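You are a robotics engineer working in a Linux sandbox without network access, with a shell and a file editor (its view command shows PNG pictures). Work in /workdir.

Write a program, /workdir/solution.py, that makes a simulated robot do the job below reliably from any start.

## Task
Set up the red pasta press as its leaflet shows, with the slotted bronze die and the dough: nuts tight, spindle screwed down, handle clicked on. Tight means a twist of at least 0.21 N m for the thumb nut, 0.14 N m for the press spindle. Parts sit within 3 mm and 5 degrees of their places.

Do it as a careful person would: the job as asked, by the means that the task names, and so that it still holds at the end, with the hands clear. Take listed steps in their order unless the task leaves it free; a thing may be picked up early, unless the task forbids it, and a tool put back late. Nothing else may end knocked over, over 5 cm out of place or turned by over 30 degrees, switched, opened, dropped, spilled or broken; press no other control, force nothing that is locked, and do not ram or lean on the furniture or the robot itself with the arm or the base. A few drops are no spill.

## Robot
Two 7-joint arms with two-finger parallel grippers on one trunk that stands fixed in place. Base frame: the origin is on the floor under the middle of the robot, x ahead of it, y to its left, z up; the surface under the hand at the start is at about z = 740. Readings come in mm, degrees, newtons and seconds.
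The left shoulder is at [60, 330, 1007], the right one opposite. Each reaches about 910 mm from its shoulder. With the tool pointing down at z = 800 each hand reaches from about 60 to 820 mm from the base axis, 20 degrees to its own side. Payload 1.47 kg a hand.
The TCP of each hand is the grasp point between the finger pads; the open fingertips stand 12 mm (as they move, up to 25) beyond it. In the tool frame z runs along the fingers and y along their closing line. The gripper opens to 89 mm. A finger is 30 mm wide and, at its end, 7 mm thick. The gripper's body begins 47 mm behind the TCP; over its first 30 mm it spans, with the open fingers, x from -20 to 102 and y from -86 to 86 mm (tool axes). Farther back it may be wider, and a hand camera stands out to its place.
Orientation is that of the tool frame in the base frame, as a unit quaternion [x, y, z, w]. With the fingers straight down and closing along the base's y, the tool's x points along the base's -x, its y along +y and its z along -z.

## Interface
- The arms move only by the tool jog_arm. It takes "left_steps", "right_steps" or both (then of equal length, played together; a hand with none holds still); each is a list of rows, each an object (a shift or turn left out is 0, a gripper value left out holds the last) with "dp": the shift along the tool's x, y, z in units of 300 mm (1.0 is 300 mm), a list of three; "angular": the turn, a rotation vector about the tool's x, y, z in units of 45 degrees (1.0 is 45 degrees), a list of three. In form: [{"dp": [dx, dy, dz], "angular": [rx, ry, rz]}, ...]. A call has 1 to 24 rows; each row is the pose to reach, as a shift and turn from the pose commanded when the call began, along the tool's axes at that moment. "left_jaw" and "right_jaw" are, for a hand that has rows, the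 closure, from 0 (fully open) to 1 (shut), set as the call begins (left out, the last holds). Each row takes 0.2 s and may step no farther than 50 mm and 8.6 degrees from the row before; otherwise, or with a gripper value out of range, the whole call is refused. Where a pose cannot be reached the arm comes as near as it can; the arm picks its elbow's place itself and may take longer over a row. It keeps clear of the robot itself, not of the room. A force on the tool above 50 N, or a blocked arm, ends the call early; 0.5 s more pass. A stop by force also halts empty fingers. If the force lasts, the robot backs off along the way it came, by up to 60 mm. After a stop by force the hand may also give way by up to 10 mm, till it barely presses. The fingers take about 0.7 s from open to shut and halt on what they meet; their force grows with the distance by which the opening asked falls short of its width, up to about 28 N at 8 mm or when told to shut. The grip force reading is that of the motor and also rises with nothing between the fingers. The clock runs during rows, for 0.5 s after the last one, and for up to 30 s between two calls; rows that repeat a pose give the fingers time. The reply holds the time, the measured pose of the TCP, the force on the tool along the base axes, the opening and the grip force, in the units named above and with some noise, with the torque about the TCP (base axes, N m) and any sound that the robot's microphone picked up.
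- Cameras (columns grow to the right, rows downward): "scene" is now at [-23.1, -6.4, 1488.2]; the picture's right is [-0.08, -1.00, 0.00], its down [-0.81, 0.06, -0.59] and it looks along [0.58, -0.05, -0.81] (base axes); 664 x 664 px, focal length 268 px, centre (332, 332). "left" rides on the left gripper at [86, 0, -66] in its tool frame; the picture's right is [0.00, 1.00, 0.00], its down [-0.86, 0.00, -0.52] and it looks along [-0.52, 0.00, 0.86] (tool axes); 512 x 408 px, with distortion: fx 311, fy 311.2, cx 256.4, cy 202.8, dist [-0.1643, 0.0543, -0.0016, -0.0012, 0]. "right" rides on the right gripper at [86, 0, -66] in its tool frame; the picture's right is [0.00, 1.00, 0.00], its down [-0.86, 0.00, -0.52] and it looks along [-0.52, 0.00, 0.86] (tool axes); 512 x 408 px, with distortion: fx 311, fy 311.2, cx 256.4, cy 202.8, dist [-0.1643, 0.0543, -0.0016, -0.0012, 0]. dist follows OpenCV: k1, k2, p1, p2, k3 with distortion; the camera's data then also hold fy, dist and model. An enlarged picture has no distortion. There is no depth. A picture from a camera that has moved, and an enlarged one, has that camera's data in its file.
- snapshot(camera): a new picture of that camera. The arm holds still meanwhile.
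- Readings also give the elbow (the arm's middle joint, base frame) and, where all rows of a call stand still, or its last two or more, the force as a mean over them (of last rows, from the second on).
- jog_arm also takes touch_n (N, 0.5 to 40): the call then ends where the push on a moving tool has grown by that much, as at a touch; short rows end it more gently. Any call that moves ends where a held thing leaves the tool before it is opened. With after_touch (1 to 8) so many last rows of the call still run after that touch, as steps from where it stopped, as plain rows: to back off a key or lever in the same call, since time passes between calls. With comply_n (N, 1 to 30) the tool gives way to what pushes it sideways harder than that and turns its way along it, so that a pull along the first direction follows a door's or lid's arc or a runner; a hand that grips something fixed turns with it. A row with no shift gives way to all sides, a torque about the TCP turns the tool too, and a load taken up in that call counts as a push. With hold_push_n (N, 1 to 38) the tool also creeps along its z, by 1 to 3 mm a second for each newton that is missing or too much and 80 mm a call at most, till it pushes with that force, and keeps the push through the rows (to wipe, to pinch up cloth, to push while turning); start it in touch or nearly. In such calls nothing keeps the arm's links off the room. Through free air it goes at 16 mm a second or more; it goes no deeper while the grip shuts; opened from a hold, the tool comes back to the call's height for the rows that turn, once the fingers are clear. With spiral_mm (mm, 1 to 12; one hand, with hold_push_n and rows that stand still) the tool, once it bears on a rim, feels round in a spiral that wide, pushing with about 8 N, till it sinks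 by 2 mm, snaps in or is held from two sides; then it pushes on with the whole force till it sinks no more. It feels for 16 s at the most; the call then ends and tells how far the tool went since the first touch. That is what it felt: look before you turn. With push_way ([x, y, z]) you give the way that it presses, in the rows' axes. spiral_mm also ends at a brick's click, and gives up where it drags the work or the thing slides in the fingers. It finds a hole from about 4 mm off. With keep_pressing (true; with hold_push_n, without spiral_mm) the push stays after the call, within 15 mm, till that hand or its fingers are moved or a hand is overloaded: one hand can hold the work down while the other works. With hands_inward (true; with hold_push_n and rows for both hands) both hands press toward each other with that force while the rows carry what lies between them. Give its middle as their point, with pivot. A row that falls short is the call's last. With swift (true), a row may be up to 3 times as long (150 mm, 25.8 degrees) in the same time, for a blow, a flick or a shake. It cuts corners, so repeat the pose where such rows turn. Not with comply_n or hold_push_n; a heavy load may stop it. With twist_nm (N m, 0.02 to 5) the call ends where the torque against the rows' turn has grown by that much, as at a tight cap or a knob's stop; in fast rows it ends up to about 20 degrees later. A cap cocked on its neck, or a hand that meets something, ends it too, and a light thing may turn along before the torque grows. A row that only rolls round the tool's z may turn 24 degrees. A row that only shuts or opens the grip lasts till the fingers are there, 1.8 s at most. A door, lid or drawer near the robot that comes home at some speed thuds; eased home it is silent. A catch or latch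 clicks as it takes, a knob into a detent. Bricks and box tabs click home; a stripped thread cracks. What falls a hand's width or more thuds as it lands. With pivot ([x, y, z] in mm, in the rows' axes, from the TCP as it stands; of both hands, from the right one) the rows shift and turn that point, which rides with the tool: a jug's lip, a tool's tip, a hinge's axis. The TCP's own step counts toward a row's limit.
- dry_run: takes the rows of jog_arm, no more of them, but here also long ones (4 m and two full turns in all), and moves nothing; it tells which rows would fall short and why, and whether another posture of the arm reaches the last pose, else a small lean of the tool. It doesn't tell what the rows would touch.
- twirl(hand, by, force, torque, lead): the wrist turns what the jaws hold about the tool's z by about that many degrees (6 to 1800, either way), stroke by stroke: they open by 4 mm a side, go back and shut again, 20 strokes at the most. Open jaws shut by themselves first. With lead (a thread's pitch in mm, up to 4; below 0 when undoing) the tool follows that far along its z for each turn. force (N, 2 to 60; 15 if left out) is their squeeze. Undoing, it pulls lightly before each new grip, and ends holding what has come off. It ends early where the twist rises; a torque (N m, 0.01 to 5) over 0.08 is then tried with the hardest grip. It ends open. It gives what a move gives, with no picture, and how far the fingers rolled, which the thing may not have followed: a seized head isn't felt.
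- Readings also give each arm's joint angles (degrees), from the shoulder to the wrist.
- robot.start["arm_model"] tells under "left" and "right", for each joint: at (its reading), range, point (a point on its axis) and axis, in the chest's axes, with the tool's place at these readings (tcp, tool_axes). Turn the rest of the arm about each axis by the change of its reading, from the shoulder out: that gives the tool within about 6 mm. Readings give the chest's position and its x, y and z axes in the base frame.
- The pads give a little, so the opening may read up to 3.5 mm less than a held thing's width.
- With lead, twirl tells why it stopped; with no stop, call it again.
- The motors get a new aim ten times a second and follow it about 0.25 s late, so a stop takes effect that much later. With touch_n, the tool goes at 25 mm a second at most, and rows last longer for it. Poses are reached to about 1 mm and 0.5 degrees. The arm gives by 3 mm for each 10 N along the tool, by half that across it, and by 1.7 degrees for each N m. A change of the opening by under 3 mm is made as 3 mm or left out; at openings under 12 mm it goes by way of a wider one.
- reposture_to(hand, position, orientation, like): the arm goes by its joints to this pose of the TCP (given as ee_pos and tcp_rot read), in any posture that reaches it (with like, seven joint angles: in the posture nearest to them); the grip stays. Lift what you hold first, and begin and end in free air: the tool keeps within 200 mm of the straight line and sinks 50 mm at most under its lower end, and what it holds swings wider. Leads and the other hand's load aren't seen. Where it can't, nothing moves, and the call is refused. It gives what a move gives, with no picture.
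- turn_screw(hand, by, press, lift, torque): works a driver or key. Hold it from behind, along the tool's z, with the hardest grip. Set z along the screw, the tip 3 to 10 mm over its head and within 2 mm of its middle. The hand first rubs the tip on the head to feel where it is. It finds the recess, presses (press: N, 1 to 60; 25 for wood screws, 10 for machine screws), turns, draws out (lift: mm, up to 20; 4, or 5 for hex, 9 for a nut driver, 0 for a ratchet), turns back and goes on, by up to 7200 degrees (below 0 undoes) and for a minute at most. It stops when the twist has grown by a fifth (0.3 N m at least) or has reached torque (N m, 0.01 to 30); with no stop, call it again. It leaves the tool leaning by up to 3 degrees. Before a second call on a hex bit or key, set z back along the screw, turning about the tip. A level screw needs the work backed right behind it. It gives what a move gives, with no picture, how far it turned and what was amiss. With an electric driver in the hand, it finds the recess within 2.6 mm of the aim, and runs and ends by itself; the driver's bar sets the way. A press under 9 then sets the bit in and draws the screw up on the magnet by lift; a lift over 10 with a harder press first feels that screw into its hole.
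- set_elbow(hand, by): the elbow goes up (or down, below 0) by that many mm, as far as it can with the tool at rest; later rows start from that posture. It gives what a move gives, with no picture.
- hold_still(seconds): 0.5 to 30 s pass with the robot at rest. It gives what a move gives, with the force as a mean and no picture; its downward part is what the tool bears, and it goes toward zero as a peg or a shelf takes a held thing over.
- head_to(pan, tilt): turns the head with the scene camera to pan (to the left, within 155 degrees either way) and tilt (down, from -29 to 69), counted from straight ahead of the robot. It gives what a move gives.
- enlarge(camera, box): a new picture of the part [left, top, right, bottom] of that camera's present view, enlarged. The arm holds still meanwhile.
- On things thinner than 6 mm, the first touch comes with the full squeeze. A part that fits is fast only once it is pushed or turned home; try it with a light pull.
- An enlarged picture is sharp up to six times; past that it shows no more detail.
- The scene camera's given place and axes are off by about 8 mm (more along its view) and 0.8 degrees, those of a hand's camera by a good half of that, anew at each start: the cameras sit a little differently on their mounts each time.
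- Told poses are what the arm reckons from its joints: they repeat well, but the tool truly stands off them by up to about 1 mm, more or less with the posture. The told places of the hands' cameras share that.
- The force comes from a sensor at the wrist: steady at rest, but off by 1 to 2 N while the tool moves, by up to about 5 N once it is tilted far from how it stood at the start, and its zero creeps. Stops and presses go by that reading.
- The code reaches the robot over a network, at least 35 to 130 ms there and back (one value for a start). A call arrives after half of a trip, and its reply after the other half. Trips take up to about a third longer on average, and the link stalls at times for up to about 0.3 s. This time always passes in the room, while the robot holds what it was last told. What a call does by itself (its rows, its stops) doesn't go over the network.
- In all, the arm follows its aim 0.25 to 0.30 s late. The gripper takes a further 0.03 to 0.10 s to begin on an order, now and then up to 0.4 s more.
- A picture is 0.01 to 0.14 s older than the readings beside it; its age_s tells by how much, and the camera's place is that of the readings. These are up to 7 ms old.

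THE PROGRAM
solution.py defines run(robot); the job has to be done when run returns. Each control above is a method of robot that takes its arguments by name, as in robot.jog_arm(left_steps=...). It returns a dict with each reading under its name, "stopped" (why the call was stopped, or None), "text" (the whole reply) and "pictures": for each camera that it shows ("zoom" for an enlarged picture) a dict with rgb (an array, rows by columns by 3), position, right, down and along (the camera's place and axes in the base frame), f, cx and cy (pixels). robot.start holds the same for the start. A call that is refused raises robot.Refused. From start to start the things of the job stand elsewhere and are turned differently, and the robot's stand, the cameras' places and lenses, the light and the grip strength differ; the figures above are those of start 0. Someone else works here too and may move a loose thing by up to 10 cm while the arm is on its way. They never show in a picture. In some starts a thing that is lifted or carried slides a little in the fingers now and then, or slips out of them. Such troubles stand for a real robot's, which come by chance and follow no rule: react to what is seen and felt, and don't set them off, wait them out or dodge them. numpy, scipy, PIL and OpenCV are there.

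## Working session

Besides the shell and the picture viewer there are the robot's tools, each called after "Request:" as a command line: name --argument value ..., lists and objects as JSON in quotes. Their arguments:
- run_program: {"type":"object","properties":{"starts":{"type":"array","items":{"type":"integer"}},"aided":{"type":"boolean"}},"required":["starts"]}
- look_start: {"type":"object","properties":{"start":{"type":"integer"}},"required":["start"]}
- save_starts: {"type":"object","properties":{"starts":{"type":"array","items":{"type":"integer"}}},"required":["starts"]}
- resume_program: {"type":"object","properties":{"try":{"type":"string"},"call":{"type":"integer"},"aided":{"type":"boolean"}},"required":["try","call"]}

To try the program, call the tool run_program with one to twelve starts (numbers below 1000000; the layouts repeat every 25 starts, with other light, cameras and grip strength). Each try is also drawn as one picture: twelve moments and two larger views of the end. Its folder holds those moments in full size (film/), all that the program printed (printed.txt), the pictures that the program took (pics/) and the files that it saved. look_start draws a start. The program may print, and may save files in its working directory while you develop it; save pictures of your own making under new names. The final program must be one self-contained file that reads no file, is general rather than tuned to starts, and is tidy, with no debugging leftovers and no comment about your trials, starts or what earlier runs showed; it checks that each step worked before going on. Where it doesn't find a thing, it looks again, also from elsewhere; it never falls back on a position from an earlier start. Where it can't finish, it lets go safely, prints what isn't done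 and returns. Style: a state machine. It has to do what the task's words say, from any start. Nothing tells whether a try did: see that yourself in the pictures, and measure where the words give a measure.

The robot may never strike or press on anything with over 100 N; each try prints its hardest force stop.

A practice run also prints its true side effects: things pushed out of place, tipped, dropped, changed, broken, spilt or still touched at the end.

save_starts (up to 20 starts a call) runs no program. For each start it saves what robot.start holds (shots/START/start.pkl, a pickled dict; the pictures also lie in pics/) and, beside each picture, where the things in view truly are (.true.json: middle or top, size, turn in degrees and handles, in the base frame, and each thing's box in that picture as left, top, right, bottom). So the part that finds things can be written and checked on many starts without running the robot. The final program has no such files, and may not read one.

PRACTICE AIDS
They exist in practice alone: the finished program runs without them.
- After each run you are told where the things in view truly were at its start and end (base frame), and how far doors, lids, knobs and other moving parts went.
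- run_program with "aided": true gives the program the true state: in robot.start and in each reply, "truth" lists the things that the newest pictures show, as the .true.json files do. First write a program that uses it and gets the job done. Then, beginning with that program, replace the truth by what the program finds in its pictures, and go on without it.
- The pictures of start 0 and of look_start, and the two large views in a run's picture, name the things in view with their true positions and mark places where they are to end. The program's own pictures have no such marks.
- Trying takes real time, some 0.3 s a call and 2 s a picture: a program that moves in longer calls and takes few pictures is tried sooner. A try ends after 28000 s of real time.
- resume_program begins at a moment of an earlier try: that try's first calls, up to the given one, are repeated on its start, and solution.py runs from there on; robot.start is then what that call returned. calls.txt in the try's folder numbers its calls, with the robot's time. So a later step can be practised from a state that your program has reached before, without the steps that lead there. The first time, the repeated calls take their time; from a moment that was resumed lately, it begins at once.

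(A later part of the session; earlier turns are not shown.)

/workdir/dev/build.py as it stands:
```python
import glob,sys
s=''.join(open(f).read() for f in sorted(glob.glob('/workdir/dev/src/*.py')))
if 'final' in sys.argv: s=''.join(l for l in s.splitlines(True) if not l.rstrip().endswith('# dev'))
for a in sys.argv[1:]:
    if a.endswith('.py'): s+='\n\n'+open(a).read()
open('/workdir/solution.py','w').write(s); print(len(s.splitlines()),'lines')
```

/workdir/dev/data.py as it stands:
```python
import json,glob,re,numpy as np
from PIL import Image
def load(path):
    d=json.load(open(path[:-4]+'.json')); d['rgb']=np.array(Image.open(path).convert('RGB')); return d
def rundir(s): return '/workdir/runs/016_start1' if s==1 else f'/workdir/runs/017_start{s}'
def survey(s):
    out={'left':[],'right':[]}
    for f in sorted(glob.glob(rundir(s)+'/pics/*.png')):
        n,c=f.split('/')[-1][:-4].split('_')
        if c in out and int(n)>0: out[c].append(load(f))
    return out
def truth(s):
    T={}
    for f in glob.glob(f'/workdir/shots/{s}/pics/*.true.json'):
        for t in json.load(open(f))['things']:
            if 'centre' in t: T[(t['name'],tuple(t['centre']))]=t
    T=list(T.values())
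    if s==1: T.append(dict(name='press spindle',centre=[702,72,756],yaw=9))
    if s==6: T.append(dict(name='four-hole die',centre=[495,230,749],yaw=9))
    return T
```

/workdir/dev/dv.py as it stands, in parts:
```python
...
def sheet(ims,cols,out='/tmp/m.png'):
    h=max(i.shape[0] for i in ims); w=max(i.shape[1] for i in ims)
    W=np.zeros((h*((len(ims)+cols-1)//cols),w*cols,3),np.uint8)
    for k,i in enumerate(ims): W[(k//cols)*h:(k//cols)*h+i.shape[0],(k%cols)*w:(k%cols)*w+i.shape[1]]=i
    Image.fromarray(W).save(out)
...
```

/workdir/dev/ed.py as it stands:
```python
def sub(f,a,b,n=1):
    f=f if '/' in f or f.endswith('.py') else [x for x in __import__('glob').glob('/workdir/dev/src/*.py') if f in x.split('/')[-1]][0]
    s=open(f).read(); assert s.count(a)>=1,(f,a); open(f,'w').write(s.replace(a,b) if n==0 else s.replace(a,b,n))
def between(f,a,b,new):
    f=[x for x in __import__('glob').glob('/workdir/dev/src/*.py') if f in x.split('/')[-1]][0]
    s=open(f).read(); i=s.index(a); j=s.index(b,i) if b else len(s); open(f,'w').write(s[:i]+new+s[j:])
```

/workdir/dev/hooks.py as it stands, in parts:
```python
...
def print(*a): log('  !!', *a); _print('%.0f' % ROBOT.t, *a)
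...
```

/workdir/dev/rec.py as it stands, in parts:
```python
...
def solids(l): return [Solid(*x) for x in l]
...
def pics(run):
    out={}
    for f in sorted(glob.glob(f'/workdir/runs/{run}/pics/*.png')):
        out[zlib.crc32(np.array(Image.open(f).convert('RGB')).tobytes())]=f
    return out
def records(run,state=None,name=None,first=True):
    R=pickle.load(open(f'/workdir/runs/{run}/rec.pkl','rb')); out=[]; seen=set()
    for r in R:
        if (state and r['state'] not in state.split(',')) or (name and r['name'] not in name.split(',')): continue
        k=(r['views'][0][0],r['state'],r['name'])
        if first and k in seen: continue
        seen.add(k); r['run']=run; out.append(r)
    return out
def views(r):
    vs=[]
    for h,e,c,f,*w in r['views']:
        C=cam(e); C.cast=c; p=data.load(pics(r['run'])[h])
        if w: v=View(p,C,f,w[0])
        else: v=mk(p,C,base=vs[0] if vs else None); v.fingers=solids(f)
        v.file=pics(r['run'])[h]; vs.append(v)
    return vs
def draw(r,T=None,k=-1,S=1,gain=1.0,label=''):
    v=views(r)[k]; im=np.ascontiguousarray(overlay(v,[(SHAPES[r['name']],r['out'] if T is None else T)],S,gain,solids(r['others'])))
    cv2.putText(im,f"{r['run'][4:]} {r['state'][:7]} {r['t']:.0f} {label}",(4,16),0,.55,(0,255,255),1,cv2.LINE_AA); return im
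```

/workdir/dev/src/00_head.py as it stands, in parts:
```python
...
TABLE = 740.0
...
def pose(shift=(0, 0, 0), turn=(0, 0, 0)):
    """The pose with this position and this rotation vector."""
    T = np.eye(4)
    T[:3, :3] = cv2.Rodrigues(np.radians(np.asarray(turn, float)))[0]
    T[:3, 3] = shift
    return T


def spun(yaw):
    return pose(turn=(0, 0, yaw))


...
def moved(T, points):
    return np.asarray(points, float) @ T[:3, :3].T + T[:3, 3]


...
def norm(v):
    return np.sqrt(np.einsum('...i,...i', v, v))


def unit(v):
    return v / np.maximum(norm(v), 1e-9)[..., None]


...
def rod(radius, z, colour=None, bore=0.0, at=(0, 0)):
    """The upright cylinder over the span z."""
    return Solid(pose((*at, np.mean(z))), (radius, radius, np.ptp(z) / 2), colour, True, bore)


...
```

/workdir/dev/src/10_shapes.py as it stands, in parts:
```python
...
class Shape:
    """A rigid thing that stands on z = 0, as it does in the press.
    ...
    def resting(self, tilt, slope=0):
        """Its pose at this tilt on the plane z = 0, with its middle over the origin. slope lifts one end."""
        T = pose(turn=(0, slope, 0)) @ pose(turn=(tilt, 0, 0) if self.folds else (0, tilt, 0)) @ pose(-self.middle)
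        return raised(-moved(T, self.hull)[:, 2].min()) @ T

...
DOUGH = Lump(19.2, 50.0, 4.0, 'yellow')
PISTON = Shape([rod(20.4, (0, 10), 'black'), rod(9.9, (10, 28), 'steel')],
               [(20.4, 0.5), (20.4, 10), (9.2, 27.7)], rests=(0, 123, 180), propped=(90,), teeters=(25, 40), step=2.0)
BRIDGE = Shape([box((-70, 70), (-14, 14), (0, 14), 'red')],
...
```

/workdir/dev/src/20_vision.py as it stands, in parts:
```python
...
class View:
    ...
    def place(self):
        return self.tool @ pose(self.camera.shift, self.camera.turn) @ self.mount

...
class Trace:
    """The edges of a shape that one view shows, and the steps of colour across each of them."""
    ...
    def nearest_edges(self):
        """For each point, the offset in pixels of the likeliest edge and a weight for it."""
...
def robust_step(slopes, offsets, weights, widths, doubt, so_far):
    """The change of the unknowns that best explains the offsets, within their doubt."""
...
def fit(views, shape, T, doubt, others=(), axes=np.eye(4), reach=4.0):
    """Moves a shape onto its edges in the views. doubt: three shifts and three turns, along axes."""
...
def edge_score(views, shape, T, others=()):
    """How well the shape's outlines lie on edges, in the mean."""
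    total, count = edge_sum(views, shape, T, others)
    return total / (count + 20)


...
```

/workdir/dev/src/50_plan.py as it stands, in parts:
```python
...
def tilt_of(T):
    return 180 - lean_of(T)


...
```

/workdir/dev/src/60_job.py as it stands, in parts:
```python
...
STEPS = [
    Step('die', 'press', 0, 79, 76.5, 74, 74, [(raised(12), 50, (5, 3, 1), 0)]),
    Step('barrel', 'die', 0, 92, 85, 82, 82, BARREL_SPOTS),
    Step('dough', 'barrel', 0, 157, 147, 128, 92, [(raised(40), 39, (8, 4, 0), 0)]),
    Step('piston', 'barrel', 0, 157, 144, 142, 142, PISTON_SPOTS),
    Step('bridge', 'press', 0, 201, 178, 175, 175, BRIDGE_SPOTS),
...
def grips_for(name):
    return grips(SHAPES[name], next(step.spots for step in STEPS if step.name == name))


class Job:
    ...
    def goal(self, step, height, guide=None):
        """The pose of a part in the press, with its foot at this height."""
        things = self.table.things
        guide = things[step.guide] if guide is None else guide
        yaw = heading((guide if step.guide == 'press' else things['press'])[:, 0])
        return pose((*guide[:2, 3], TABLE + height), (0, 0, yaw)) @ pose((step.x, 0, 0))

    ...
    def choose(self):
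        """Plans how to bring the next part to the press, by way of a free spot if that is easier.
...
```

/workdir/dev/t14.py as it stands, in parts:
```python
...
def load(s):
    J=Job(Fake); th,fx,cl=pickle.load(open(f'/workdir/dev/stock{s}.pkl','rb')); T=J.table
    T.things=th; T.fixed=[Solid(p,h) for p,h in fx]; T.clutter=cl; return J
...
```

```bash
cd /workdir/dev; sed -n 330,620p src/60_job.py
```

```text
        missing = [step.name for step in STEPS[self.done:] if table.scores[step.name] < PLAIN]
        if missing:
            views = self.photograph(SEARCH + SURVEY)
            atlas = Atlas(views, table.solids(*missing), (220, -760), (860, 760))
            for name in missing:
                table.find(name, atlas)
                if table.scores[name] < PLAIN:
                    table.find_by_change(name, views)
        if self.step.name not in table.things:
            raise Trouble('it is not to be seen')
        return self.make_room

    def make_room(self):
        """Lays a part aside early if it will be hard to get at in its turn, or else what hems it in."""
        table = future = self.table
        loose = [step for step in STEPS[self.done:] if step.name in table.things]
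        names = [step.name for step in loose]
        for step in loose:
            later = plan_transfer(self.arms, grips_for(step.name), [source(future, step.name)])
            if not later or later.cost > 8:
                near = {name: gap(table.things[name], table.things[step.name])[0] for name in names}
                for name in [step.name] if later else sorted((n for n in names if near[n] < 130), key=near.get):
                    aside = self.way_aside(name, later.cost - 3 if later else 60.0)
                    if aside:
                        return self.start(name, aside, self.put_down)
            future = future.with_things(**{step.name: self.goal(step, step.home, table.things['press'])})
        return self.choose

    def choose(self):
        """Plans how to bring the next part to the press, by way of a free spot if that is easier.

        A part that has fallen over may first have to be turned up in stages, or be brought into the open.
        """
        self.name = name = self.step.name
        table, shape = self.table, self.shape
        if name not in table.things:
            return self.search
        choices, here = self.choices(name), source(table, name)
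        if not plan_transfer(self.arms, choices, [here], limit=20.0):
            here = source(table, name, margin=-2.0)
        # Where it can go from a station: the end, the grips for it, the cost of what is then left, the next state.
        ends = [(self.press_station(), self.firm_choices(), 0, self.seat)]
        ends += [(stop, choices, 8 + tilt / 10 + drop, self.put_down)
                 for tilt in sorted(shape.rests + shape.teeters) if tilt < here.tilt - 30
                 for drop in (0, 6) for stop in stopovers(table, name, [tilt], drop)]

        def way_on(station, limit):
            way = None
            for end, grips_there, left, then in ends:
                if then == self.seat or end.tilt < station.tilt - 30:
                    transfer = plan_transfer(self.arms, grips_there, [station, end], limit - left)
                    if transfer:
                        way, limit = (transfer, then), transfer.cost + left
            return way, limit

        best, limit = way_on(here, 63.0)
        limit -= 3
        for stop in stopovers(table, name, [tilt for tilt in shape.rests if tilt < here.tilt + 35]):
            onward, cost = way_on(stop, limit)
            first = onward and plan_transfer(self.arms, choices, [here, stop], limit - cost)
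            if first:
                best, limit = (first, self.put_down), first.cost + cost
        if not best:
            raise Trouble('no hand can get at it')
        return self.start(name, *best)

    def fetch(self):
        """Goes over the part, makes sure that it is still there, grips and lifts it."""
        name, shape, (_, arm, grip, pick, _) = self.name, self.shape, self.transfer
        self.fetches, self.fastened = self.fetches + 1, False
        if self.fetches > MOST_FETCHES:
            return self.give_up
        self.use(arm)
        self.travel(arm, pick.part @ grip.tool @ raised(-BACK), pick.opening)
        views, others = self.close_views((shape, pick.part)), self.table.solids(name)
        part = fit(views, shape, pick.part, RESTING, others, reach=6.0)
        score = edge_score(views[1:], shape, part, others)
        log('   look', score, part[:3, 3] - pick.part[:3, 3], turn_of(part @ inv(pick.part)))  # dev
        for rival in shape.rivals(pick.part):
            rival = fit(views, shape, rival, RESTING, others, reach=6.0)
            explained, by_rival = (edge_sum(views[1:], shape, T, others)[0] for T in (part, rival))
            log('   rival', edge_score(views[1:], shape, rival, others), by_rival / max(explained, 1e-3), tilt_of(rival))  # dev
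            if by_rival > 1.12 * explained and edge_score(views[1:], shape, rival, others) > 1.5 * SEEN:
                self.table.things[name] = rival
                return self.make_room
        if score < SEEN:
            raise Trouble('it is not where it was')
        self.table.things[name] = part
        self.grip = self.grasp(pick._replace(part=part), grip)
        arm.straight(raised(20) @ arm.tcp, 6.0)
        return self.then

    def put_down(self):
        """Lays the part on the free spot, to take it again later, with another grip or hand."""
        arm, place = self.arm, self.transfer.place
        self.travel(arm, raised(25) @ place.part @ self.grip.tool)
        self.measure_grip(self.close_views((self.shape, self.held_pose())))
        tool = place.part @ self.grip.tool
        room = arm.clearance(tool, hand_points(round(place.opening)), self.table.obstacles(self.name))
        if room < 0 or not arm.reaches(tool):
            tool = raised(-25) @ arm.tcp
        arm.settle_on(raised(20) @ tool)
        arm.straight(raised(-6) @ tool, 2.0, touch_n=3)
        self.table.things[self.name] = place.part
        self.let_go(place.opening)
        steady = moved(place.part, self.shape.hull)[:, 2].min() < TABLE + 1
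        return self.make_room if steady and abs(tilt_of(place.part) - self.shape.rests[0]) < 1 else self.survey

    def seat(self):
        """Lines the part up over its place and lowers it until it is in."""
        step, arm, place = self.step, self.arm, self.transfer.place
        above = raised(step.entry + 12 - step.set)
        self.travel(arm, above @ place.part @ self.grip.tool)
        for aim in AIMS:
            believed = self.held_pose()
            views = self.close_views((self.shape, believed), (self.shape, place.part))
            if not self.measure_grip(views):
                raise Trouble('it is not in the fingers as it should be')
            if np.any(np.array(gap(believed, self.held_pose())) > (4, 5)):
                return self.rethink
            others = self.table.solids(step.name, step.guide) + self.shape.at(self.held_pose())
            guide = fit(views, SHAPES[step.guide], self.table.things[step.guide], (1, 1, 0, 0, 0, 0), others)
            across = arm.tcp[:3, 1]
            shift = (self.goal(step, step.set, guide) - place.part)[:3, 3]
            shift += aim[0] * np.cross(across, UP) + aim[1] * across
            tool = pose(shift) @ place.part @ self.grip.tool
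            log('   seat', aim, guide[:2, 3] - self.table.things[step.guide][:2, 3])  # dev
            if self.lower(tool):
                self.table.things[step.name] = pose(shift) @ place.part
                self.let_go(place.opening)
                return self.fasten
            arm.straight(raised(8) @ arm.aim, 4.0)
            arm.straight(above @ tool)
        raise Trouble('it does not go in')

    def rethink(self):
        """The part has shifted in the fingers: plans how to seat it as it is held now."""
        place = self.press_station().best(self.arm, self.grip)
        self.fetches += 1
        if place.part is None or self.fetches > MOST_FETCHES:
            raise Trouble('it has shifted in the fingers')
        self.transfer = self.transfer._replace(place=place)
        return self.seat

    def fasten(self):
        if self.is_loose:
            return self.screw if self.step.lead else self.click
        return self.check

    def screw(self):
        """Turns the part down its thread, stroke by stroke, and tightens it once it is snug."""
        step, table = self.step, self.table
        first, turned = table.things[step.name][:3, 3], 0.0

        def part_pose():
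            return pose((*first[:2], max(TABLE + step.home, first[2] - step.lead * turned / 360)))

        station = Station(table, step.name, self.shape.alike(pose((*first[:2], TABLE + step.home))),
                          step.set - step.home, turn=300)
        way = plan_transfer(self.arms, self.firm_choices(), [station])
        if not way:
            raise Trouble('no hand can turn it')
        _, arm, grip, hold, _ = way
        start, angle = spun(heading(hold.part[:, 0])), stroke_room(arm, hold.part, grip)
        log('   screw', arm.side, hold.cost, float(grip.cost), angle, arm.coords(hold.part @ grip.tool).round())  # dev
        self.use(arm)
        self.travel(arm, part_pose() @ start @ grip.tool @ raised(-BACK), hold.opening)
        free, snug = arm.twist(part_pose()), False
        self.grasp(hold._replace(part=part_pose() @ start), grip)
        while turned < 360 * ((step.set - step.home) / step.lead + 3):
            if snug:
                by, self.fastened = self.tighten(part_pose() @ start, grip, free)
                snug = False
            else:
                by, snug = self.stroke(part_pose() @ start, grip, angle)
                snug = snug or arm.twist(part_pose()) - free > 0.7 * step.twist
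            turned += by
            table.things[step.name] = part_pose()
            if self.fastened:
                self.let_go(hold.opening)
                return self.check
            arm.set_jaws(hold.opening)
            arm.play([part_pose() @ start @ spun(-a) @ grip.tool for a in np.linspace(by, 0, int(by / 7) + 2)])
            arm.settle_on(part_pose() @ start @ grip.tool)
            free = arm.twist(part_pose())
            arm.set_jaws(0)
            if not self.holds(grip):
                raise Trouble('it is gone from its thread')
        raise Trouble('it does not get tight')

    def stroke(self, part, grip, most):
        """One clockwise stroke that begins slowly. Gives the angle turned, and whether the twist ended it."""
        arm, step, before = self.arm, self.step, self.arm.coords(self.arm.tcp)[5]
        angles = np.r_[2, 4, 6, 8, 11, 15, np.arange(20, min(most, stroke_room(arm, part, grip)) + 1, 7)]
        sink = np.minimum(step.lead * angles / 360, part[2, 3] - TABLE - step.home)
        f0, t0 = arm.force, arm.torque  # dev
        snug = arm.play([raised(-s) @ part @ spun(-a) @ grip.tool for a, s in zip(angles, sink)],
                        twist_nm=step.twist + 0.08)
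        log('   stroke', before - arm.coords(arm.tcp)[5], snug, part[2, 3] - TABLE, f0, t0, '->', arm.force, arm.torque, arm.heard)  # dev
        return before - arm.coords(arm.tcp)[5], snug

    def tighten(self, part, grip, free):
        """Turns on in small steps until the twist at rest is ample. Gives the angle, and whether it is tight."""
        angle = twist = 0.0
        seen = []  # dev
        while angle < 40 and twist < self.step.twist + 0.06:
            angle += 1.5 if twist > 0.05 else 3
            self.arm.play([part @ spun(-angle) @ grip.tool])
            twist = max(twist, self.arm.twist(part) - free)
            seen.append(self.arm.twist(part) - free)  # dev
        log('   tighten', angle, free, np.array(seen), self.arm.heard)  # dev
        return angle, twist > self.step.twist

    def click(self):
        """Presses the handle down with the shut fingers until it snaps on."""
        top = self.table.things['handle']
        station = Station(self.table, 'handle', [top @ spun(yaw) for yaw in range(0, 360, 15)], rise=12.0)
        way = plan_transfer(self.arms, pushes(30), [station])
        if not way:
            raise Trouble('no hand can press on it')
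        arm, tool = way.arm, way.pick.part @ way.grip.tool
        self.use(arm)
        self.travel(arm, raised(25) @ tool)
        arm.set_jaws(0)
        arm.settle_on(raised(10) @ tool)
        free, arm.heard = arm.force, ''
        arm.straight(raised(-8) @ tool, 1.5, touch_n=3)
        touch, pushed = arm.tcp, 0.0
        while 'snap' not in arm.heard and (arm.force - free)[2] < 44 and gap(arm.tcp, touch)[0] < 7 and pushed < 70:
            arm.straight(raised(-2) @ arm.aim)
            pushed += 2
            log('   push', arm.tcp[2, 3] - tool[2, 3], arm.force - free, arm.heard)  # dev
        arm.straight(raised(pushed + 10) @ arm.aim, 5.0)
        if 'snap' not in arm.heard:
            raise Trouble('it does not click on')
        self.fastened = True
        return self.check

    def check(self):
        """Looks whether the part sits where it belongs."""
        step, arm, shape = self.step, self.arm, self.shape
        home, others = self.goal(step, step.home), self.table.solids(step.name)
        views = self.close_views((shape, home))
        if shape is DOUGH:  # In the barrel's shade it shows only a part of its colour.
            score, part = 2 * colour_score(views[1:], shape, home, others), home
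        else:
            yaws = (0, -4, 4) if shape is HANDLE else (0,)
            tries = [fit(views, shape, home @ spun(yaw), (2, 2, 0, 0, 0, 2), others) for yaw in yaws]
            score, part = best_of((edge_score(views[1:], shape, T, others), T) for T in tries)
        log('   check', score, part[:3, 3] - home[:3, 3], turn_of(part @ inv(home))[2])  # dev
        if score < SEEN or not self.sits(part, step.home):
            raise Trouble('it does not seem to sit right')
        return self.accept(part)

    def recover(self):
        """Lays down what is still in the hand, then starts from a new look at the table."""
        arm = self.arm
        arm.play([arm.tcp])
        if self.grip and self.holds(self.grip):
            self.transfer = self.way_down()
            if self.transfer:
                return self.put_down
            self.travel(arm, tool_pose((*self.table.free_spot(self.name)[:2], TABLE + 170, 0, 0, 180)))
            arm.straight(raised(TABLE - arm.tcp[2, 3]) @ arm.tcp, 5.0, touch_n=3)
        if arm.grips_something or self.shape is DOUGH and arm.width < DOUGH_SQUEEZE + 3:
            arm.set_jaws(min(arm.width + 12, OPEN))
        self.grip = None
        return self.survey

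    def give_up(self):
        """Lays down what is in the hand, takes the hands away and tells what is left to do."""
        try:
            if self.recover() == self.put_down:
                self.put_down()
            for arm in self.arms:
                self.park(arm)
        except self.faults as trouble:
            print(f'The hands stay where they are: {trouble}')
        print('Not done:', ', '.join(step.name for step in STEPS[self.done:]))

    def finish(self):
        for arm in self.arms:
            self.park(arm)
        print('The press is set up.')


def run(robot):
    Job(robot).run()
```

```bash
cd /workdir/dev; export OMP_NUM_THREADS=1; cat > t84.py <<'E'
from rec import *
import os
runs=sorted(d for d in os.listdir('/workdir/runs') if d[:3] in('040','041','042'))
variants={'old':[(20.4,0.5),(20.4,10),(9.2,27.7)],'new':[(20.4,1.7),(20.4,10.3),(9.2,27.7)],'new2':[(20.4,2.1),(20.4,10),(9.2,27.7)],'notop':[(20.4,10),(9.2,27.7)]}
for state in ('fetch','measure_grip','check'):
    R=[r for run in runs for r in records(run,state,'piston')[:1]]
    V=[views(r) for r in R]
    for k,rims in variants.items():
        sh=Shape(PISTON.solids,rims,step=2.0); out=[];sc=[]
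        for r,vs in zip(R,V):
            o=solids(r['others']); Y=fit(vs,sh,r['T'],r['doubt'],o,r['axes'],r['reach'])
            tool=r['views'][0][3]; d=(moved(Y,sh.middle)-moved(r['T'],sh.middle))@tool[:3,:3]
            if norm(d)<4: out.append(d); sc.append(edge_score(vs[1:],sh,Y,o))
        print(state,k,len(out),np.mean(out,0).round(2),np.std(out,0).round(2),np.mean(sc).round(3),flush=True)
E
timeout 550 python3 t84.py
```

```text
fetch old 16 [-1.11 -0.37 -0.01] [0.25 0.33 0.03] 0.376
fetch new 16 [-0.94 -0.37 -0.01] [0.26 0.32 0.02] 0.37
fetch new2 16 [-1.04 -0.37 -0.01] [0.24 0.33 0.03] 0.348
fetch notop 16 [-1.25 -0.38 -0.01] [0.27 0.34 0.03] 0.372
measure_grip old 16 [ 0.35 -0.14  0.  ] [0.96 0.5  0.  ] 0.248
measure_grip new 16 [ 0.77 -0.14  0.  ] [0.89 0.5  0.  ] 0.237
measure_grip new2 16 [ 0.8  -0.13  0.  ] [0.68 0.5  0.  ] 0.216
measure_grip notop 16 [ 0.06 -0.15  0.  ] [0.86 0.51 0.  ] 0.243
check old 16 [-0.51  0.1  -0.  ] [0.47 0.52 0.01] 0.29
check new 16 [-0.43  0.11 -0.  ] [0.47 0.54 0.01] 0.292
check new2 16 [-0.51  0.11 -0.  ] [0.47 0.52 0.01] 0.29
check notop 16 [-0.51  0.11 -0.  ] [0.47 0.52 0.01] 0.289
```

```bash
cd /workdir/runs; ls 041_start134 042_start134; cat 042_start134/printed.txt | head; grep -n "truth\|piston" 042_start134/log.txt | head -60
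```

```text
041_start134:
calls.txt
film
film.png
log.txt
pics
printed.txt
rec.pkl
solution.py

042_start134:
calls.txt
film
film.png
log.txt
pics
printed.txt
rec.pkl
solution.py
264 The press is set up.
2:   truth
3:   truth
4:   truth
5:   truth
6:   truth
7:   truth
8:   truth
10:   truth
11:   truth
12:   truth
13:   truth
14:   truth
15:   truth
16:   truth
24:  found piston 0.29 [364.11, -17.4, 754.0] [0.0, 0.0, 1.0] 0.29 [0.09, 0.31]
38:   truth
43:   truth die ([640.0, 40.0, 840.0], 1)
49:   truth die ([640.0, 40.0, 823.0], 0)
54:   truth die ([640.0, 40.0, 823.0], 0)
60:   truth die ([640.0, 40.0, 823.0], 0) barrel ([639.0, 41.0, 882.0], 0)
66:   truth die ([640.0, 40.0, 823.0], 0) barrel ([640.0, 40.0, 859.0], 0)
71:   truth die ([640.0, 40.0, 823.0], 0) barrel ([640.0, 40.0, 859.0], 0)
76:   truth die ([640.0, 40.0, 823.0], 0) barrel ([640.0, 40.0, 859.0], 0) dough ([641.0, 39.0, 933.0], 0)
81:   truth die ([640.0, 40.0, 823.0], 0) barrel ([640.0, 40.0, 859.0], 0) dough ([641.0, 41.0, 857.0], 0)
84:   plan piston left seat cost 0.0 0.0 0.01 w 20 36 36 [364.0, -17.0, 783.0, -0.0, 0.0, 131.0] [640.0, 40.0, 925.0, 0.0, 0.0, 150.0]
85:224.4 fetch piston  [call 110]
86:   truth die ([640.0, 40.0, 823.0], 0) barrel ([640.0, 40.0, 859.0], 0) dough ([641.0, 41.0, 857.0], 0)
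90:236.4 seat piston  [call 117]
92:   truth die ([640.0, 40.0, 823.0], 0) barrel ([640.0, 40.0, 859.0], 0) dough ([641.0, 41.0, 857.0], 0) piston ([642.0, 39.0, 922.0], 0)
96:258.7 fasten piston  [call 131]
97:258.7 check piston  [call 131]
98:   truth die ([640.0, 40.0, 823.0], 0) barrel ([641.0, 39.0, 859.0], 0) dough ([641.0, 41.0, 857.0], 0) piston ([641.0, 39.0, 896.0], 0)
100:258.7 finish piston  [call 133]
```

```bash
cd /workdir/runs; for r in 042_*; do echo $r; grep -A40 "fetch piston" $r/log.txt | cut -c1-260; done | head -120
```

```text
042_start125
214.8 fetch piston  [call 102]
   truth die ([640.0, 40.0, 823.0], 0) barrel ([641.0, 40.0, 859.0], 0) dough ([640.0, 38.0, 857.0], 0)
   look 0.37 [-1.17, 0.31, 0.0] [0.0, 0.0, -0.0]
   rival 0.12 0.24 180.0
   grasp 0.36 w 19.6 27.2 [0.3, -0.2, 0.5]
226.5 seat piston  [call 109]
   carry 22 25.0
   truth die ([640.0, 40.0, 823.0], 0) barrel ([641.0, 40.0, 859.0], 0) dough ([640.0, 38.0, 857.0], 0) piston ([641.0, 40.0, 923.0], 1)
   in hand 0.27 0.27 [-0.42, -0.15, 0.0] [-0.11, 0.34, 0.0] w 19.6 [-0.2, -0.2, 0.0]
   seat (0, 0) [-0.04, -0.04]
   touch 8.8 [-0.3, 0.3, -0.8]
   press 8.8 [-0.4, 0.7, 2.8]
   press 5.9 [0.3, 0.4, 2.8]
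   press 3.5 [0.5, -0.2, 2.2]
   press 0.9 [0.5, 0.2, 2.3]
   press 0.0 [0.3, 0.6, 3.4]
255.1 fasten piston  [call 128]
255.1 check piston  [call 128]
   truth die ([640.0, 40.0, 823.0], 0) barrel ([641.0, 40.0, 859.0], 0) dough ([640.0, 38.0, 857.0], 0) piston ([642.0, 40.0, 896.0], 0)
   check 0.28 [0.07, 0.32, 0.0] -0.0
255.1 finish piston  [call 130]
  !! The press is set up.
042_start130
853.5 fetch piston  [call 354]
   truth die ([640.0, -60.0, 823.0], 0) barrel ([640.0, -59.0, 859.0], 0) dough ([639.0, -58.0, 857.0], 0)
   look 0.39 [-0.38, 0.16, 0.0] [0.0, 0.0, -0.0]
   rival 0.15 0.3 180.0
   grasp 0.74 w 19.8 28.3 [0.0, -0.2, 0.0]
866.9 seat piston  [call 361]
   carry 29 10.0
   truth die ([640.0, -60.0, 823.0], 0) barrel ([640.0, -59.0, 859.0], 0) dough ([639.0, -58.0, 857.0], 0) piston ([640.0, -58.0, 922.0], 0)
   in hand 0.28 0.28 [-0.03, -0.75, -0.0] [0.06, 0.58, -0.0] w 19.8 [0.2, -0.2, -0.6]
   seat (0, 0) [0.17, -0.82]
   touch 0.01 [0.0, 0.3, 0.4]
892.2 fasten piston  [call 375]
892.2 check piston  [call 375]
   truth die ([640.0, -60.0, 823.0], 0) barrel ([641.0, -59.0, 859.0], 0) dough ([639.0, -58.0, 857.0], 0) piston ([641.0, -59.0, 896.0], 0)
   check 0.28 [0.39, -0.81, 0.0] 0.0
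892.2 finish piston  [call 377]
  !! The press is set up.
042_start134
224.4 fetch piston  [call 110]
   truth die ([640.0, 40.0, 823.0], 0) barrel ([640.0, 40.0, 859.0], 0) dough ([641.0, 41.0, 857.0], 0)
   look 0.38 [-0.44, 1.51, 0.0] [0.0, -0.0, -0.0]
   rival 0.14 0.29 180.0
   grasp 0.32 w 19.5 27.4 [0.0, -0.1, -0.2]
236.4 seat piston  [call 117]
   carry 22 25.0
   truth die ([640.0, 40.0, 823.0], 0) barrel ([640.0, 40.0, 859.0], 0) dough ([641.0, 41.0, 857.0], 0) piston ([642.0, 39.0, 922.0], 0)
   in hand 0.25 0.25 [0.42, -0.27, -0.0] [-0.06, 0.32, -0.0] w 19.5 [-0.1, -0.1, -0.8]
   seat (0, 0) [0.13, 0.71]
   touch 0.0 [0.2, 0.3, 0.5]
258.7 fasten piston  [call 131]
258.7 check piston  [call 131]
   truth die ([640.0, 40.0, 823.0], 0) barrel ([641.0, 39.0, 859.0], 0) dough ([641.0, 41.0, 857.0], 0) piston ([641.0, 39.0, 896.0], 0)
   check 0.31 [-0.83, 0.81, 0.0] -0.0
258.7 finish piston  [call 133]
  !! The press is set up.
042_start136
222.4 fetch piston  [call 109]
   truth die ([640.0, 40.0, 823.0], 0) barrel ([640.0, 40.0, 859.0], 0) dough ([642.0, 40.0, 857.0], 0)
   look 0.34 [-0.41, 1.53, 0.0] [-0.0, 0.0, -0.0]
   rival 0.13 0.29 180.0
   grasp 0.59 w 19.5 27.9 [0.3, -0.5, 0.6]
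234.6 seat piston  [call 116]
   carry 24 25.0
   truth die ([640.0, 40.0, 823.0], 0) barrel ([640.0, 40.0, 859.0], 0) dough ([642.0, 40.0, 857.0], 0) piston ([642.0, 39.0, 917.0], 0)
   in hand 0.14 0.25 [0.89, -0.22, 5.03] [-0.07, 1.02, 0.0] w 19.5 [0.3, -0.4, -0.5]
240.9 rethink piston  [call 120]
240.9 seat piston  [call 120]
   carry 6 25.0
   truth die ([640.0, 40.0, 823.0], 0) barrel ([640.0, 40.0, 859.0], 0) dough ([642.0, 40.0, 857.0], 0) piston ([641.0, 38.0, 922.0], 1)
   in hand 0.24 0.24 [-0.19, 0.21, -0.0] [-0.04, -0.01, 0.0] w 19.5 [-0.1, -0.2, -0.9]
   seat (0, 0) [-0.1, 0.74]
   touch 4.26 [-0.1, -0.1, -2.7]
   press 2.46 [0.0, -0.2, -2.5]
   press 0.86 [0.5, -0.8, -0.9]
   press 0.86 [0.0, -0.5, 2.9]
   press 0.56 [-0.5, -0.2, 4.2]
264.5 fasten piston  [call 137]
264.5 check piston  [call 137]
   truth die ([640.0, 40.0, 823.0], 0) barrel ([641.0, 40.0, 859.0], 0) dough ([642.0, 40.0, 857.0], 0) piston ([642.0, 40.0, 896.0], 0)
   check 0.29 [0.12, 0.78, 0.0] -0.0
264.5 finish piston  [call 139]
  !! The press is set up.
```

```bash
cd /workdir/dev; export OMP_NUM_THREADS=1; cat > t85.py <<'E'
from rec import *
ims=[]
for run in ('042_start134','042_start125'):
    for st in ('fetch','measure_grip'):
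        r=records(run,st,'piston')[0]
        ims.append(draw(r,T=r['T'] if st=='fetch' else None,gain=2.2,S=1))
sheet(ims,2)
E
python3 t85.py; grep -n "def sheet" -A14 dv.py; grep -n "def overlay" -A16 dv.py
```

```text
25:def sheet(ims,cols,out='/tmp/m.png'):
26-    h=max(i.shape[0] for i in ims); w=max(i.shape[1] for i in ims)
27-    W=np.zeros((h*((len(ims)+cols-1)//cols),w*cols,3),np.uint8)
28-    for k,i in enumerate(ims): W[(k//cols)*h:(k//cols)*h+i.shape[0],(k%cols)*w:(k%cols)*w+i.shape[1]]=i
29-    Image.fromarray(W).save(out)
30-def P(run,n): return data.load(glob.glob(f'/workdir/runs/{run}/pics/{n:03d}_*.png')[0])
31-def scene(s):
32-    e,th,pts=pickle.load(open('/workdir/dev/cal.pkl','rb'))[s]; S=data.survey(s); C={k:oldcam(e[k]) for k in S}
33-    vs=[mk(p,C[k]) for k in S for p in S[k]]; G=np.mgrid[330:760:15,-150:250:15].reshape(2,-1).T; G=np.c_[G,np.full(len(G),740.)]
34-    for c in C.values(): c.cast=np.median(np.vstack([sample(v.tones(),v.project(G[v.shows(G)])) for v in vs if v.camera is c]),0)
35-    return C,vs,[[globals()[n],T] for n,T in th],pts
16:def overlay(v,items,S=2,gain=1.3,others=(),crop=None,rot=False):
17-    im=cv2.resize(np.clip(255*(v.rgb/255.*gain)**.7,0,255).astype(np.uint8),None,fx=S,fy=S,interpolation=cv2.INTER_CUBIC)
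18-    for sh,T in items:
19-        t=Trace(v,sh,T,2,list(others))
20-        if len(t.points):
21-            for u in (t.uv+.5)*S-.5: cv2.circle(im,(int(round(u[0]*8)),int(round(u[1]*8))),7,(0,255,0),-1,cv2.LINE_AA,3)
22-    if crop is not None:
23-        u=(v.project(crop[0])*S).astype(int); h=crop[1]; im=np.pad(im,((h,h),(h,h),(0,0))); u=np.clip(u,0,np.array(im.shape[1::-1])-2*h); im=im[u[1]:u[1]+2*h,u[0]:u[0]+2*h]
24-    return im[::-1,::-1] if rot else im
25-def sheet(ims,cols,out='/tmp/m.png'):
26-    h=max(i.shape[0] for i in ims); w=max(i.shape[1] for i in ims)
27-    W=np.zeros((h*((len(ims)+cols-1)//cols),w*cols,3),np.uint8)
28-    for k,i in enumerate(ims): W[(k//cols)*h:(k//cols)*h+i.shape[0],(k%cols)*w:(k%cols)*w+i.shape[1]]=i
29-    Image.fromarray(W).save(out)
30-def P(run,n): return data.load(glob.glob(f'/workdir/runs/{run}/pics/{n:03d}_*.png')[0])
31-def scene(s):
32-    e,th,pts=pickle.load(open('/workdir/dev/cal.pkl','rb'))[s]; S=data.survey(s); C={k:oldcam(e[k]) for k in S}
```

View /tmp/m.png

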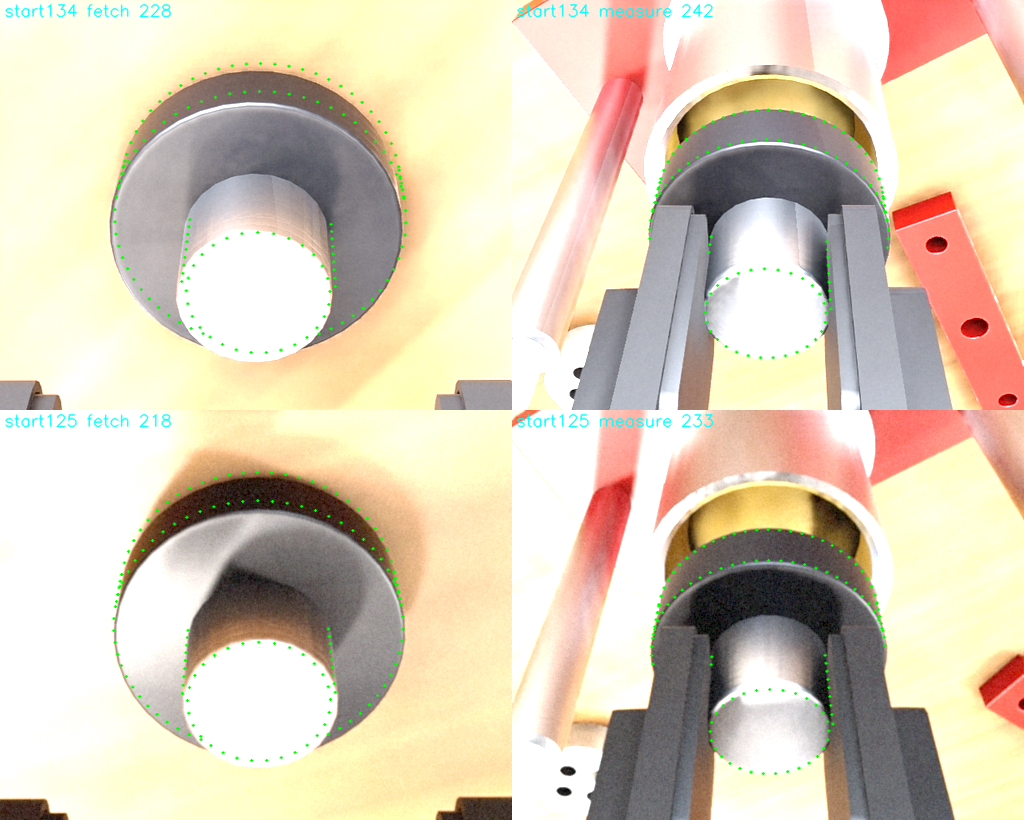

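```bash
cd /workdir/dev; export OMP_NUM_THREADS=1; cat > t86.py <<'E'
from rec import *
import os
runs=sorted(d for d in os.listdir('/workdir/runs') if d[:3] in('038','040','041','042'))
class One(Shape):
    def lines(self,T,eye): return moved(T,self.points),self.tangents@T[:3,:3].T
R=[r for run in runs for r in records(run,'fetch','piston')[:1]]
R=[r for r in R if r['T'][2,2]>.99 and norm((r['out']-r['T'])[:3,3])<3]
V=[views(r) for r in R]; print(len(R))
for r0,z0 in ((20.4,0.5),(20.4,10),(9.2,27.7)):
    res=[]
    for r,vs in zip(R,V):
        tool=r['views'][0][3]; d=(r['out']-r['T'])[:3,3]@tool[:3,:3]
        T=pose(tool[:3,:3]@(-0.24,d[1],0))@r['T']
        rad,z=r0,z0
        for it in range(4):
            sh=One(PISTON.solids,[(rad,z)],step=1.0); t=Trace(vs[1],sh,T,1.8 if it<2 else 1.0,solids(r['others']))
            if not len(t.points): break
            off,w=t.nearest_edges(); out=unit((t.points-T[:3,3])*(1,1,0))
            A=np.c_[np.sum(t.slope*out,1),t.slope[:,2]]
            st=robust_step(A,off,w,np.full(len(w),2.),np.array([1.,3.]),np.zeros(2)); rad+=st[0]; z+=st[1]
        res.append((rad,z))
    print((r0,z0),np.median(res,0).round(2),np.std(res,0).round(2))
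E
python3 t86.py
```

```text
22
(20.4, 0.5) [20.28  1.47] [0.13 0.6 ]
(20.4, 10) [20.25 11.91] [0.11 0.57]
(9.2, 27.7) [ 9.93 27.64] [0.08 0.52]
```

```bash
cd /workdir/dev; export OMP_NUM_THREADS=1; cat > t84.py <<'E'
from rec import *
import os
runs=sorted(d for d in os.listdir('/workdir/runs') if d[:3] in('040','041','042'))
variants={'old':[(20.4,0.5),(20.4,10),(9.2,27.7)],'a':[(20.3,1.2),(20.3,11.8),(9.7,27.6)],'b':[(20.3,1.2),(20.3,11.8),(9.2,27.7)],'c':[(20.3,0.8),(20.3,11.5),(9.7,27.4)]}
S=[rod(20.4, (0, 12), 'black'), rod(9.9, (12, 28), 'steel')]
for state in ('fetch','measure_grip','check'):
    R=[r for run in runs for r in records(run,state,'piston')[:1]]
    V=[views(r) for r in R]
    for k,rims in variants.items():
        sh=Shape(PISTON.solids if k=='old' else S,rims,step=2.0); out=[];sc=[]
        for r,vs in zip(R,V):
            o=solids(r['others']); Y=fit(vs,sh,r['T'],r['doubt'],o,r['axes'],r['reach'])
            tool=r['views'][0][3]; d=(moved(Y,sh.middle)-moved(r['T'],sh.middle))@tool[:3,:3]
            if norm(d)<4: out.append(d); sc.append(edge_score(vs[1:],sh,Y,o))
        print(state,k,len(out),np.mean(out,0).round(2),np.std(out,0).round(2),np.mean(sc).round(3),flush=True)
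E
timeout 550 python3 t84.py
```

```text
fetch old 16 [-1.11 -0.37 -0.01] [0.25 0.33 0.03] 0.376
fetch a 16 [-0.4  -0.35 -0.  ] [0.24 0.31 0.01] 0.422
fetch b 16 [-0.45 -0.37 -0.  ] [0.25 0.31 0.01] 0.387
fetch c 16 [-0.55 -0.35 -0.  ] [0.24 0.31 0.01] 0.421
measure_grip old 16 [ 0.35 -0.14  0.  ] [0.96 0.5  0.  ] 0.248
measure_grip a 16 [ 0.6  -0.18  0.  ] [0.84 0.5  0.  ] 0.244
measure_grip b 16 [ 0.57 -0.12  0.  ] [0.84 0.49 0.  ] 0.238
measure_grip c 16 [ 0.76 -0.12  0.  ] [1.04 0.5  0.  ] 0.25
check old 16 [-0.51  0.1  -0.  ] [0.47 0.52 0.01] 0.29
check a 16 [0.23 0.11 0.  ] [0.52 0.57 0.02] 0.337
check b 16 [ 0.13  0.12 -0.  ] [0.47 0.55 0.01] 0.3
check c 16 [0.04 0.11 0.  ] [0.59 0.56 0.01] 0.335
```

```bash
cd /workdir/dev; export OMP_NUM_THREADS=1; cp -r src /tmp/src_041; python3 - <<'E'
from ed import *
sub('shapes',"""PISTON = Shape([rod(20.4, (0, 10), 'black'), rod(9.9, (10, 28), 'steel')],
               [(20.4, 0.5), (20.4, 10), (9.2, 27.7)], rests=(0, 123, 180), propped=(90,), teeters=(25, 40), step=2.0)""",
"""PISTON = Shape([rod(20.4, (0, 12), 'black'), rod(9.9, (12, 28), 'steel')], [(20.3, 1.2), (20.3, 11.8), (9.7, 27.6)],
               rests=(0, 123, 180), propped=(90,), teeters=(25, 40), step=2.0)""")
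E
python3 build.py hooks.py; cat t14.py; cat t77.py; cat t80.py; awk 'length>120{print FILENAME":"FNR": "length}' src/*.py | head -40; grep -n "piston" /workdir/runs/03[6-9]*/log.txt /workdir/runs/04*/log.txt | grep found | awk '{print}' | grep -v "\[0.0, 0.0, 1.0\]\|\[-0.0, \|, 1.0\]" | cut -c1-170 | head -30
```

```text
1969 lines
from dv import *
from t12 import Fake
def load(s):
    J=Job(Fake); th,fx,cl=pickle.load(open(f'/workdir/dev/stock{s}.pkl','rb')); T=J.table
    T.things=th; T.fixed=[Solid(p,h) for p,h in fx]; T.clutter=cl; return J
if __name__=='__main__':
  import io,contextlib
  for s in map(int,sys.argv[1:]):
    J=load(s); print('== start',s); state=J.make_room; t0=time.time(); n=0
    while J.done<9 and n<30:
        n+=1; f=io.StringIO()
        try:
            with contextlib.redirect_stdout(f): state=state()
        except Trouble as e: print('  TROUBLE',J.name,e); break
        if state==J.fetch:
            if J.transfer.cost>4 or J.then==J.put_down: print(f.getvalue(),end='')
            J.table.things[J.name]=J.transfer.place.part; state=J.make_room
            if J.then==J.seat: J.table.things[J.name]=J.goal(J.step,J.step.home); J.done+=1; state=J.choose
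    worst=99
    for arm in J.arms:
        for place, yaw, pitch in SURVEY:
            T = spun(yaw * arm.sign) @ pose(turn=(0, -pitch, 0)) @ DOWN
            X=arm.within_reach(pose(np.multiply(place, (1, arm.sign, 1)) + UP*25 - moved(T, CAMERA)) @ T)
            worst=min(worst,arm.clearance(X,hand_points(OPEN),J.table.obstacles(),99))
    print('   %.0fs survey clearance %.0f'%(time.time()-t0,worst),flush=True)
from t68 import *
for run,t,k in [eval(a) for a in sys.argv[1:]]:
    J,C=state(run,k); _,vs=survey_after(run,t); J.name=J.step.name; b=J.table.fixed[1]
    print(run,'backdrop y',moved(b.place,[(-100,-b.half[1],0),(-100,b.half[1],0)]).round().tolist())
    for v in vs: v.camera=C['left' if vs.index(v)<7 else 'right']
    t0=time.time(); J.table.take_stock(vs,['press']+[s.name for s in STEPS[:k]]); print(time.time()-t0)
    pickle.dump((J.table.things,[(x.place,x.half) for x in J.table.fixed],J.table.clutter),open(f'/workdir/dev/stock{run[9:]}.pkl','wb'))
    try: print(J.choose().__name__)
    except Trouble as e: print(e)
    sys.stdout.flush()
from t68 import *
for run,t,k,name in [eval(a) for a in sys.argv[1:]]:
    J,C=state(run,k); _,vs=survey_after(run,t); J.name=J.step.name; print(run)
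    for v in vs: v.camera=C['left' if vs.index(v)<7 else 'right']
    T=J.table; T.things.pop(name); t0=time.time(); T.find_by_change(name,vs); print(time.time()-t0)
    try: print(J.choose().__name__)
    except Trouble as e: print(e)
    sys.stdout.flush()
src/00_head.py:24: 144
src/10_shapes.py:110: 121
src/30_search.py:122: 121
src/40_arm.py:122: 151
src/45_table.py:111: 148
src/60_job.py:179: 128
src/60_job.py:225: 205
src/60_job.py:267: 121
src/60_job.py:300: 268
src/60_job.py:315: 157
src/60_job.py:411: 128
src/60_job.py:528: 138
```

```bash
cd /workdir/dev; export OMP_NUM_THREADS=1; cat > t87.py <<'E'
from t14 import *
import io,contextlib
print(len(grips_for('piston')), collections.Counter(g.width for g in grips_for('piston')))
for s,tilt,yaw in ((0,0,0),(1,123,0),(2,123,100),(3,123,200),(5,123,290),(6,180,0),(7,90,40)):
    J=load(s); T=J.table
    for st in STEPS[:3]: T.things[st.name]=J.goal(st,st.home)
    J.done=3; T.things['piston']=pose((*T.things['piston'][:2,3],TABLE))@spun(yaw)@PISTON.resting(tilt)
    print('==',s,tilt,yaw); t0=time.time()
    for n in range(6):
        f=io.StringIO()
        try:
            J.choose()
        except Trouble as e: print('TROUBLE',e); break
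        if J.then==J.seat: break
        P=J.transfer.place.part; tl=tilt_of(P)
        if round(tl) in PISTON.teeters: P=pose((*P[:2,3],TABLE))
        T.things['piston']=P
    print('  %.0fs'%(time.time()-t0),flush=True)
E
timeout 560 python3 t87.py 2>&1 | cut -c1-200; cat log.txt | cut -c1-200
```

```text
223 Counter({41: 144, 20: 79})
== 0 0 0
   plan piston left seat cost 0.0 0.01 0.01 w 20 36 36 [475.0, 147.0, 783.0, 0.0, 0.0, 160.0] [639.0, 40.0, 925.0, 0.0, 0.0, 150.0]
  0s
== 1 123 0
   plan piston left put_down cost 3.0 3.02 3.1 w 41 57 57 [410.0, -57.0, 777.0, -0.0, 38.0, 0.0] [420.0, -34.0, 771.0, 45.0, -0.0, 90.0]
   plan piston left seat cost 0.0 0.01 0.01 w 20 36 36 [420.0, -23.0, 783.0, 0.0, 0.0, 140.0] [639.0, 40.0, 925.0, 0.0, 0.0, 150.0]
  2s
== 2 123 100
   plan piston right put_down cost 3.5 4.47 3.07 w 41 48 57 [550.0, 73.0, 777.0, -32.0, -27.0, 105.0] [423.0, -58.0, 773.0, -32.0, 33.0, 215.0]
   plan piston left seat cost 0.0 0.01 0.01 w 20 36 36 [414.0, -68.0, 783.0, 0.0, 0.0, 130.0] [640.0, 91.0, 925.0, 0.0, 0.0, 160.0]
  3s
== 3 123 200
   plan piston left put_down cost 3.0 0.58 0.17 w 41 57 57 [547.0, 62.0, 781.0, -1.0, 2.0, 20.0] [443.0, 4.0, 781.0, -1.0, -2.0, 150.0]
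   plan piston right put_down cost 3.0 2.99 3.11 w 41 57 57 [455.0, -3.0, 777.0, 19.0, 33.0, 330.0] [450.0, 20.0, 771.0, -45.0, 0.0, 270.0]
   plan piston left seat cost 0.0 0.0 0.01 w 20 36 36 [450.0, 9.0, 783.0, 0.0, 0.0, 140.0] [640.0, 91.0, 925.0, 0.0, 0.0, 160.0]
  6s
== 5 123 290
   plan piston right put_down cost 3.0 4.59 3.03 w 41 48 57 [498.0, -302.0, 777.0, 32.0, 23.0, 293.0] [372.0, 28.0, 771.0, -39.0, 23.0, 240.0]
   plan piston right seat cost 0.0 0.0 0.02 w 20 36 36 [366.0, 18.0, 783.0, -0.0, 0.0, 230.0] [640.0, -58.0, 925.0, -0.0, 0.0, 210.0]
  2s
== 6 180 0
   plan piston left put_down cost 3.0 2.8 1.15 w 41 57 57 [512.0, 82.0, 779.0, 40.0, 0.0, 90.0] [380.0, 157.0, 781.0, -9.0, -15.0, 150.0]
   plan piston right put_down cost 3.0 2.95 3.18 w 41 57 57 [397.0, 147.0, 777.0, 19.0, 33.0, 330.0] [410.0, 140.0, 771.0, 23.0, 39.0, 150.0]
   plan piston left seat cost 0.0 0.0 0.01 w 20 36 36 [400.0, 146.0, 783.0, 0.0, 0.0, 150.0] [640.0, 40.0, 925.0, 0.0, 0.0, 150.0]
  4s
== 7 90 40
   plan piston left put_down cost 3.0 1.68 2.02 w 41 57 57 [497.0, -169.0, 780.0, -13.0, 15.0, 40.0] [398.0, 46.0, 775.0, 15.0, 26.0, 150.0]
   plan piston right seat cost 0.0 0.0 0.02 w 20 36 36 [392.0, 50.0, 783.0, -0.0, 0.0, 230.0] [640.0, -59.0, 925.0, -0.0, 0.0, 210.0]
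  4scat: log.txt: No such file or directory
```

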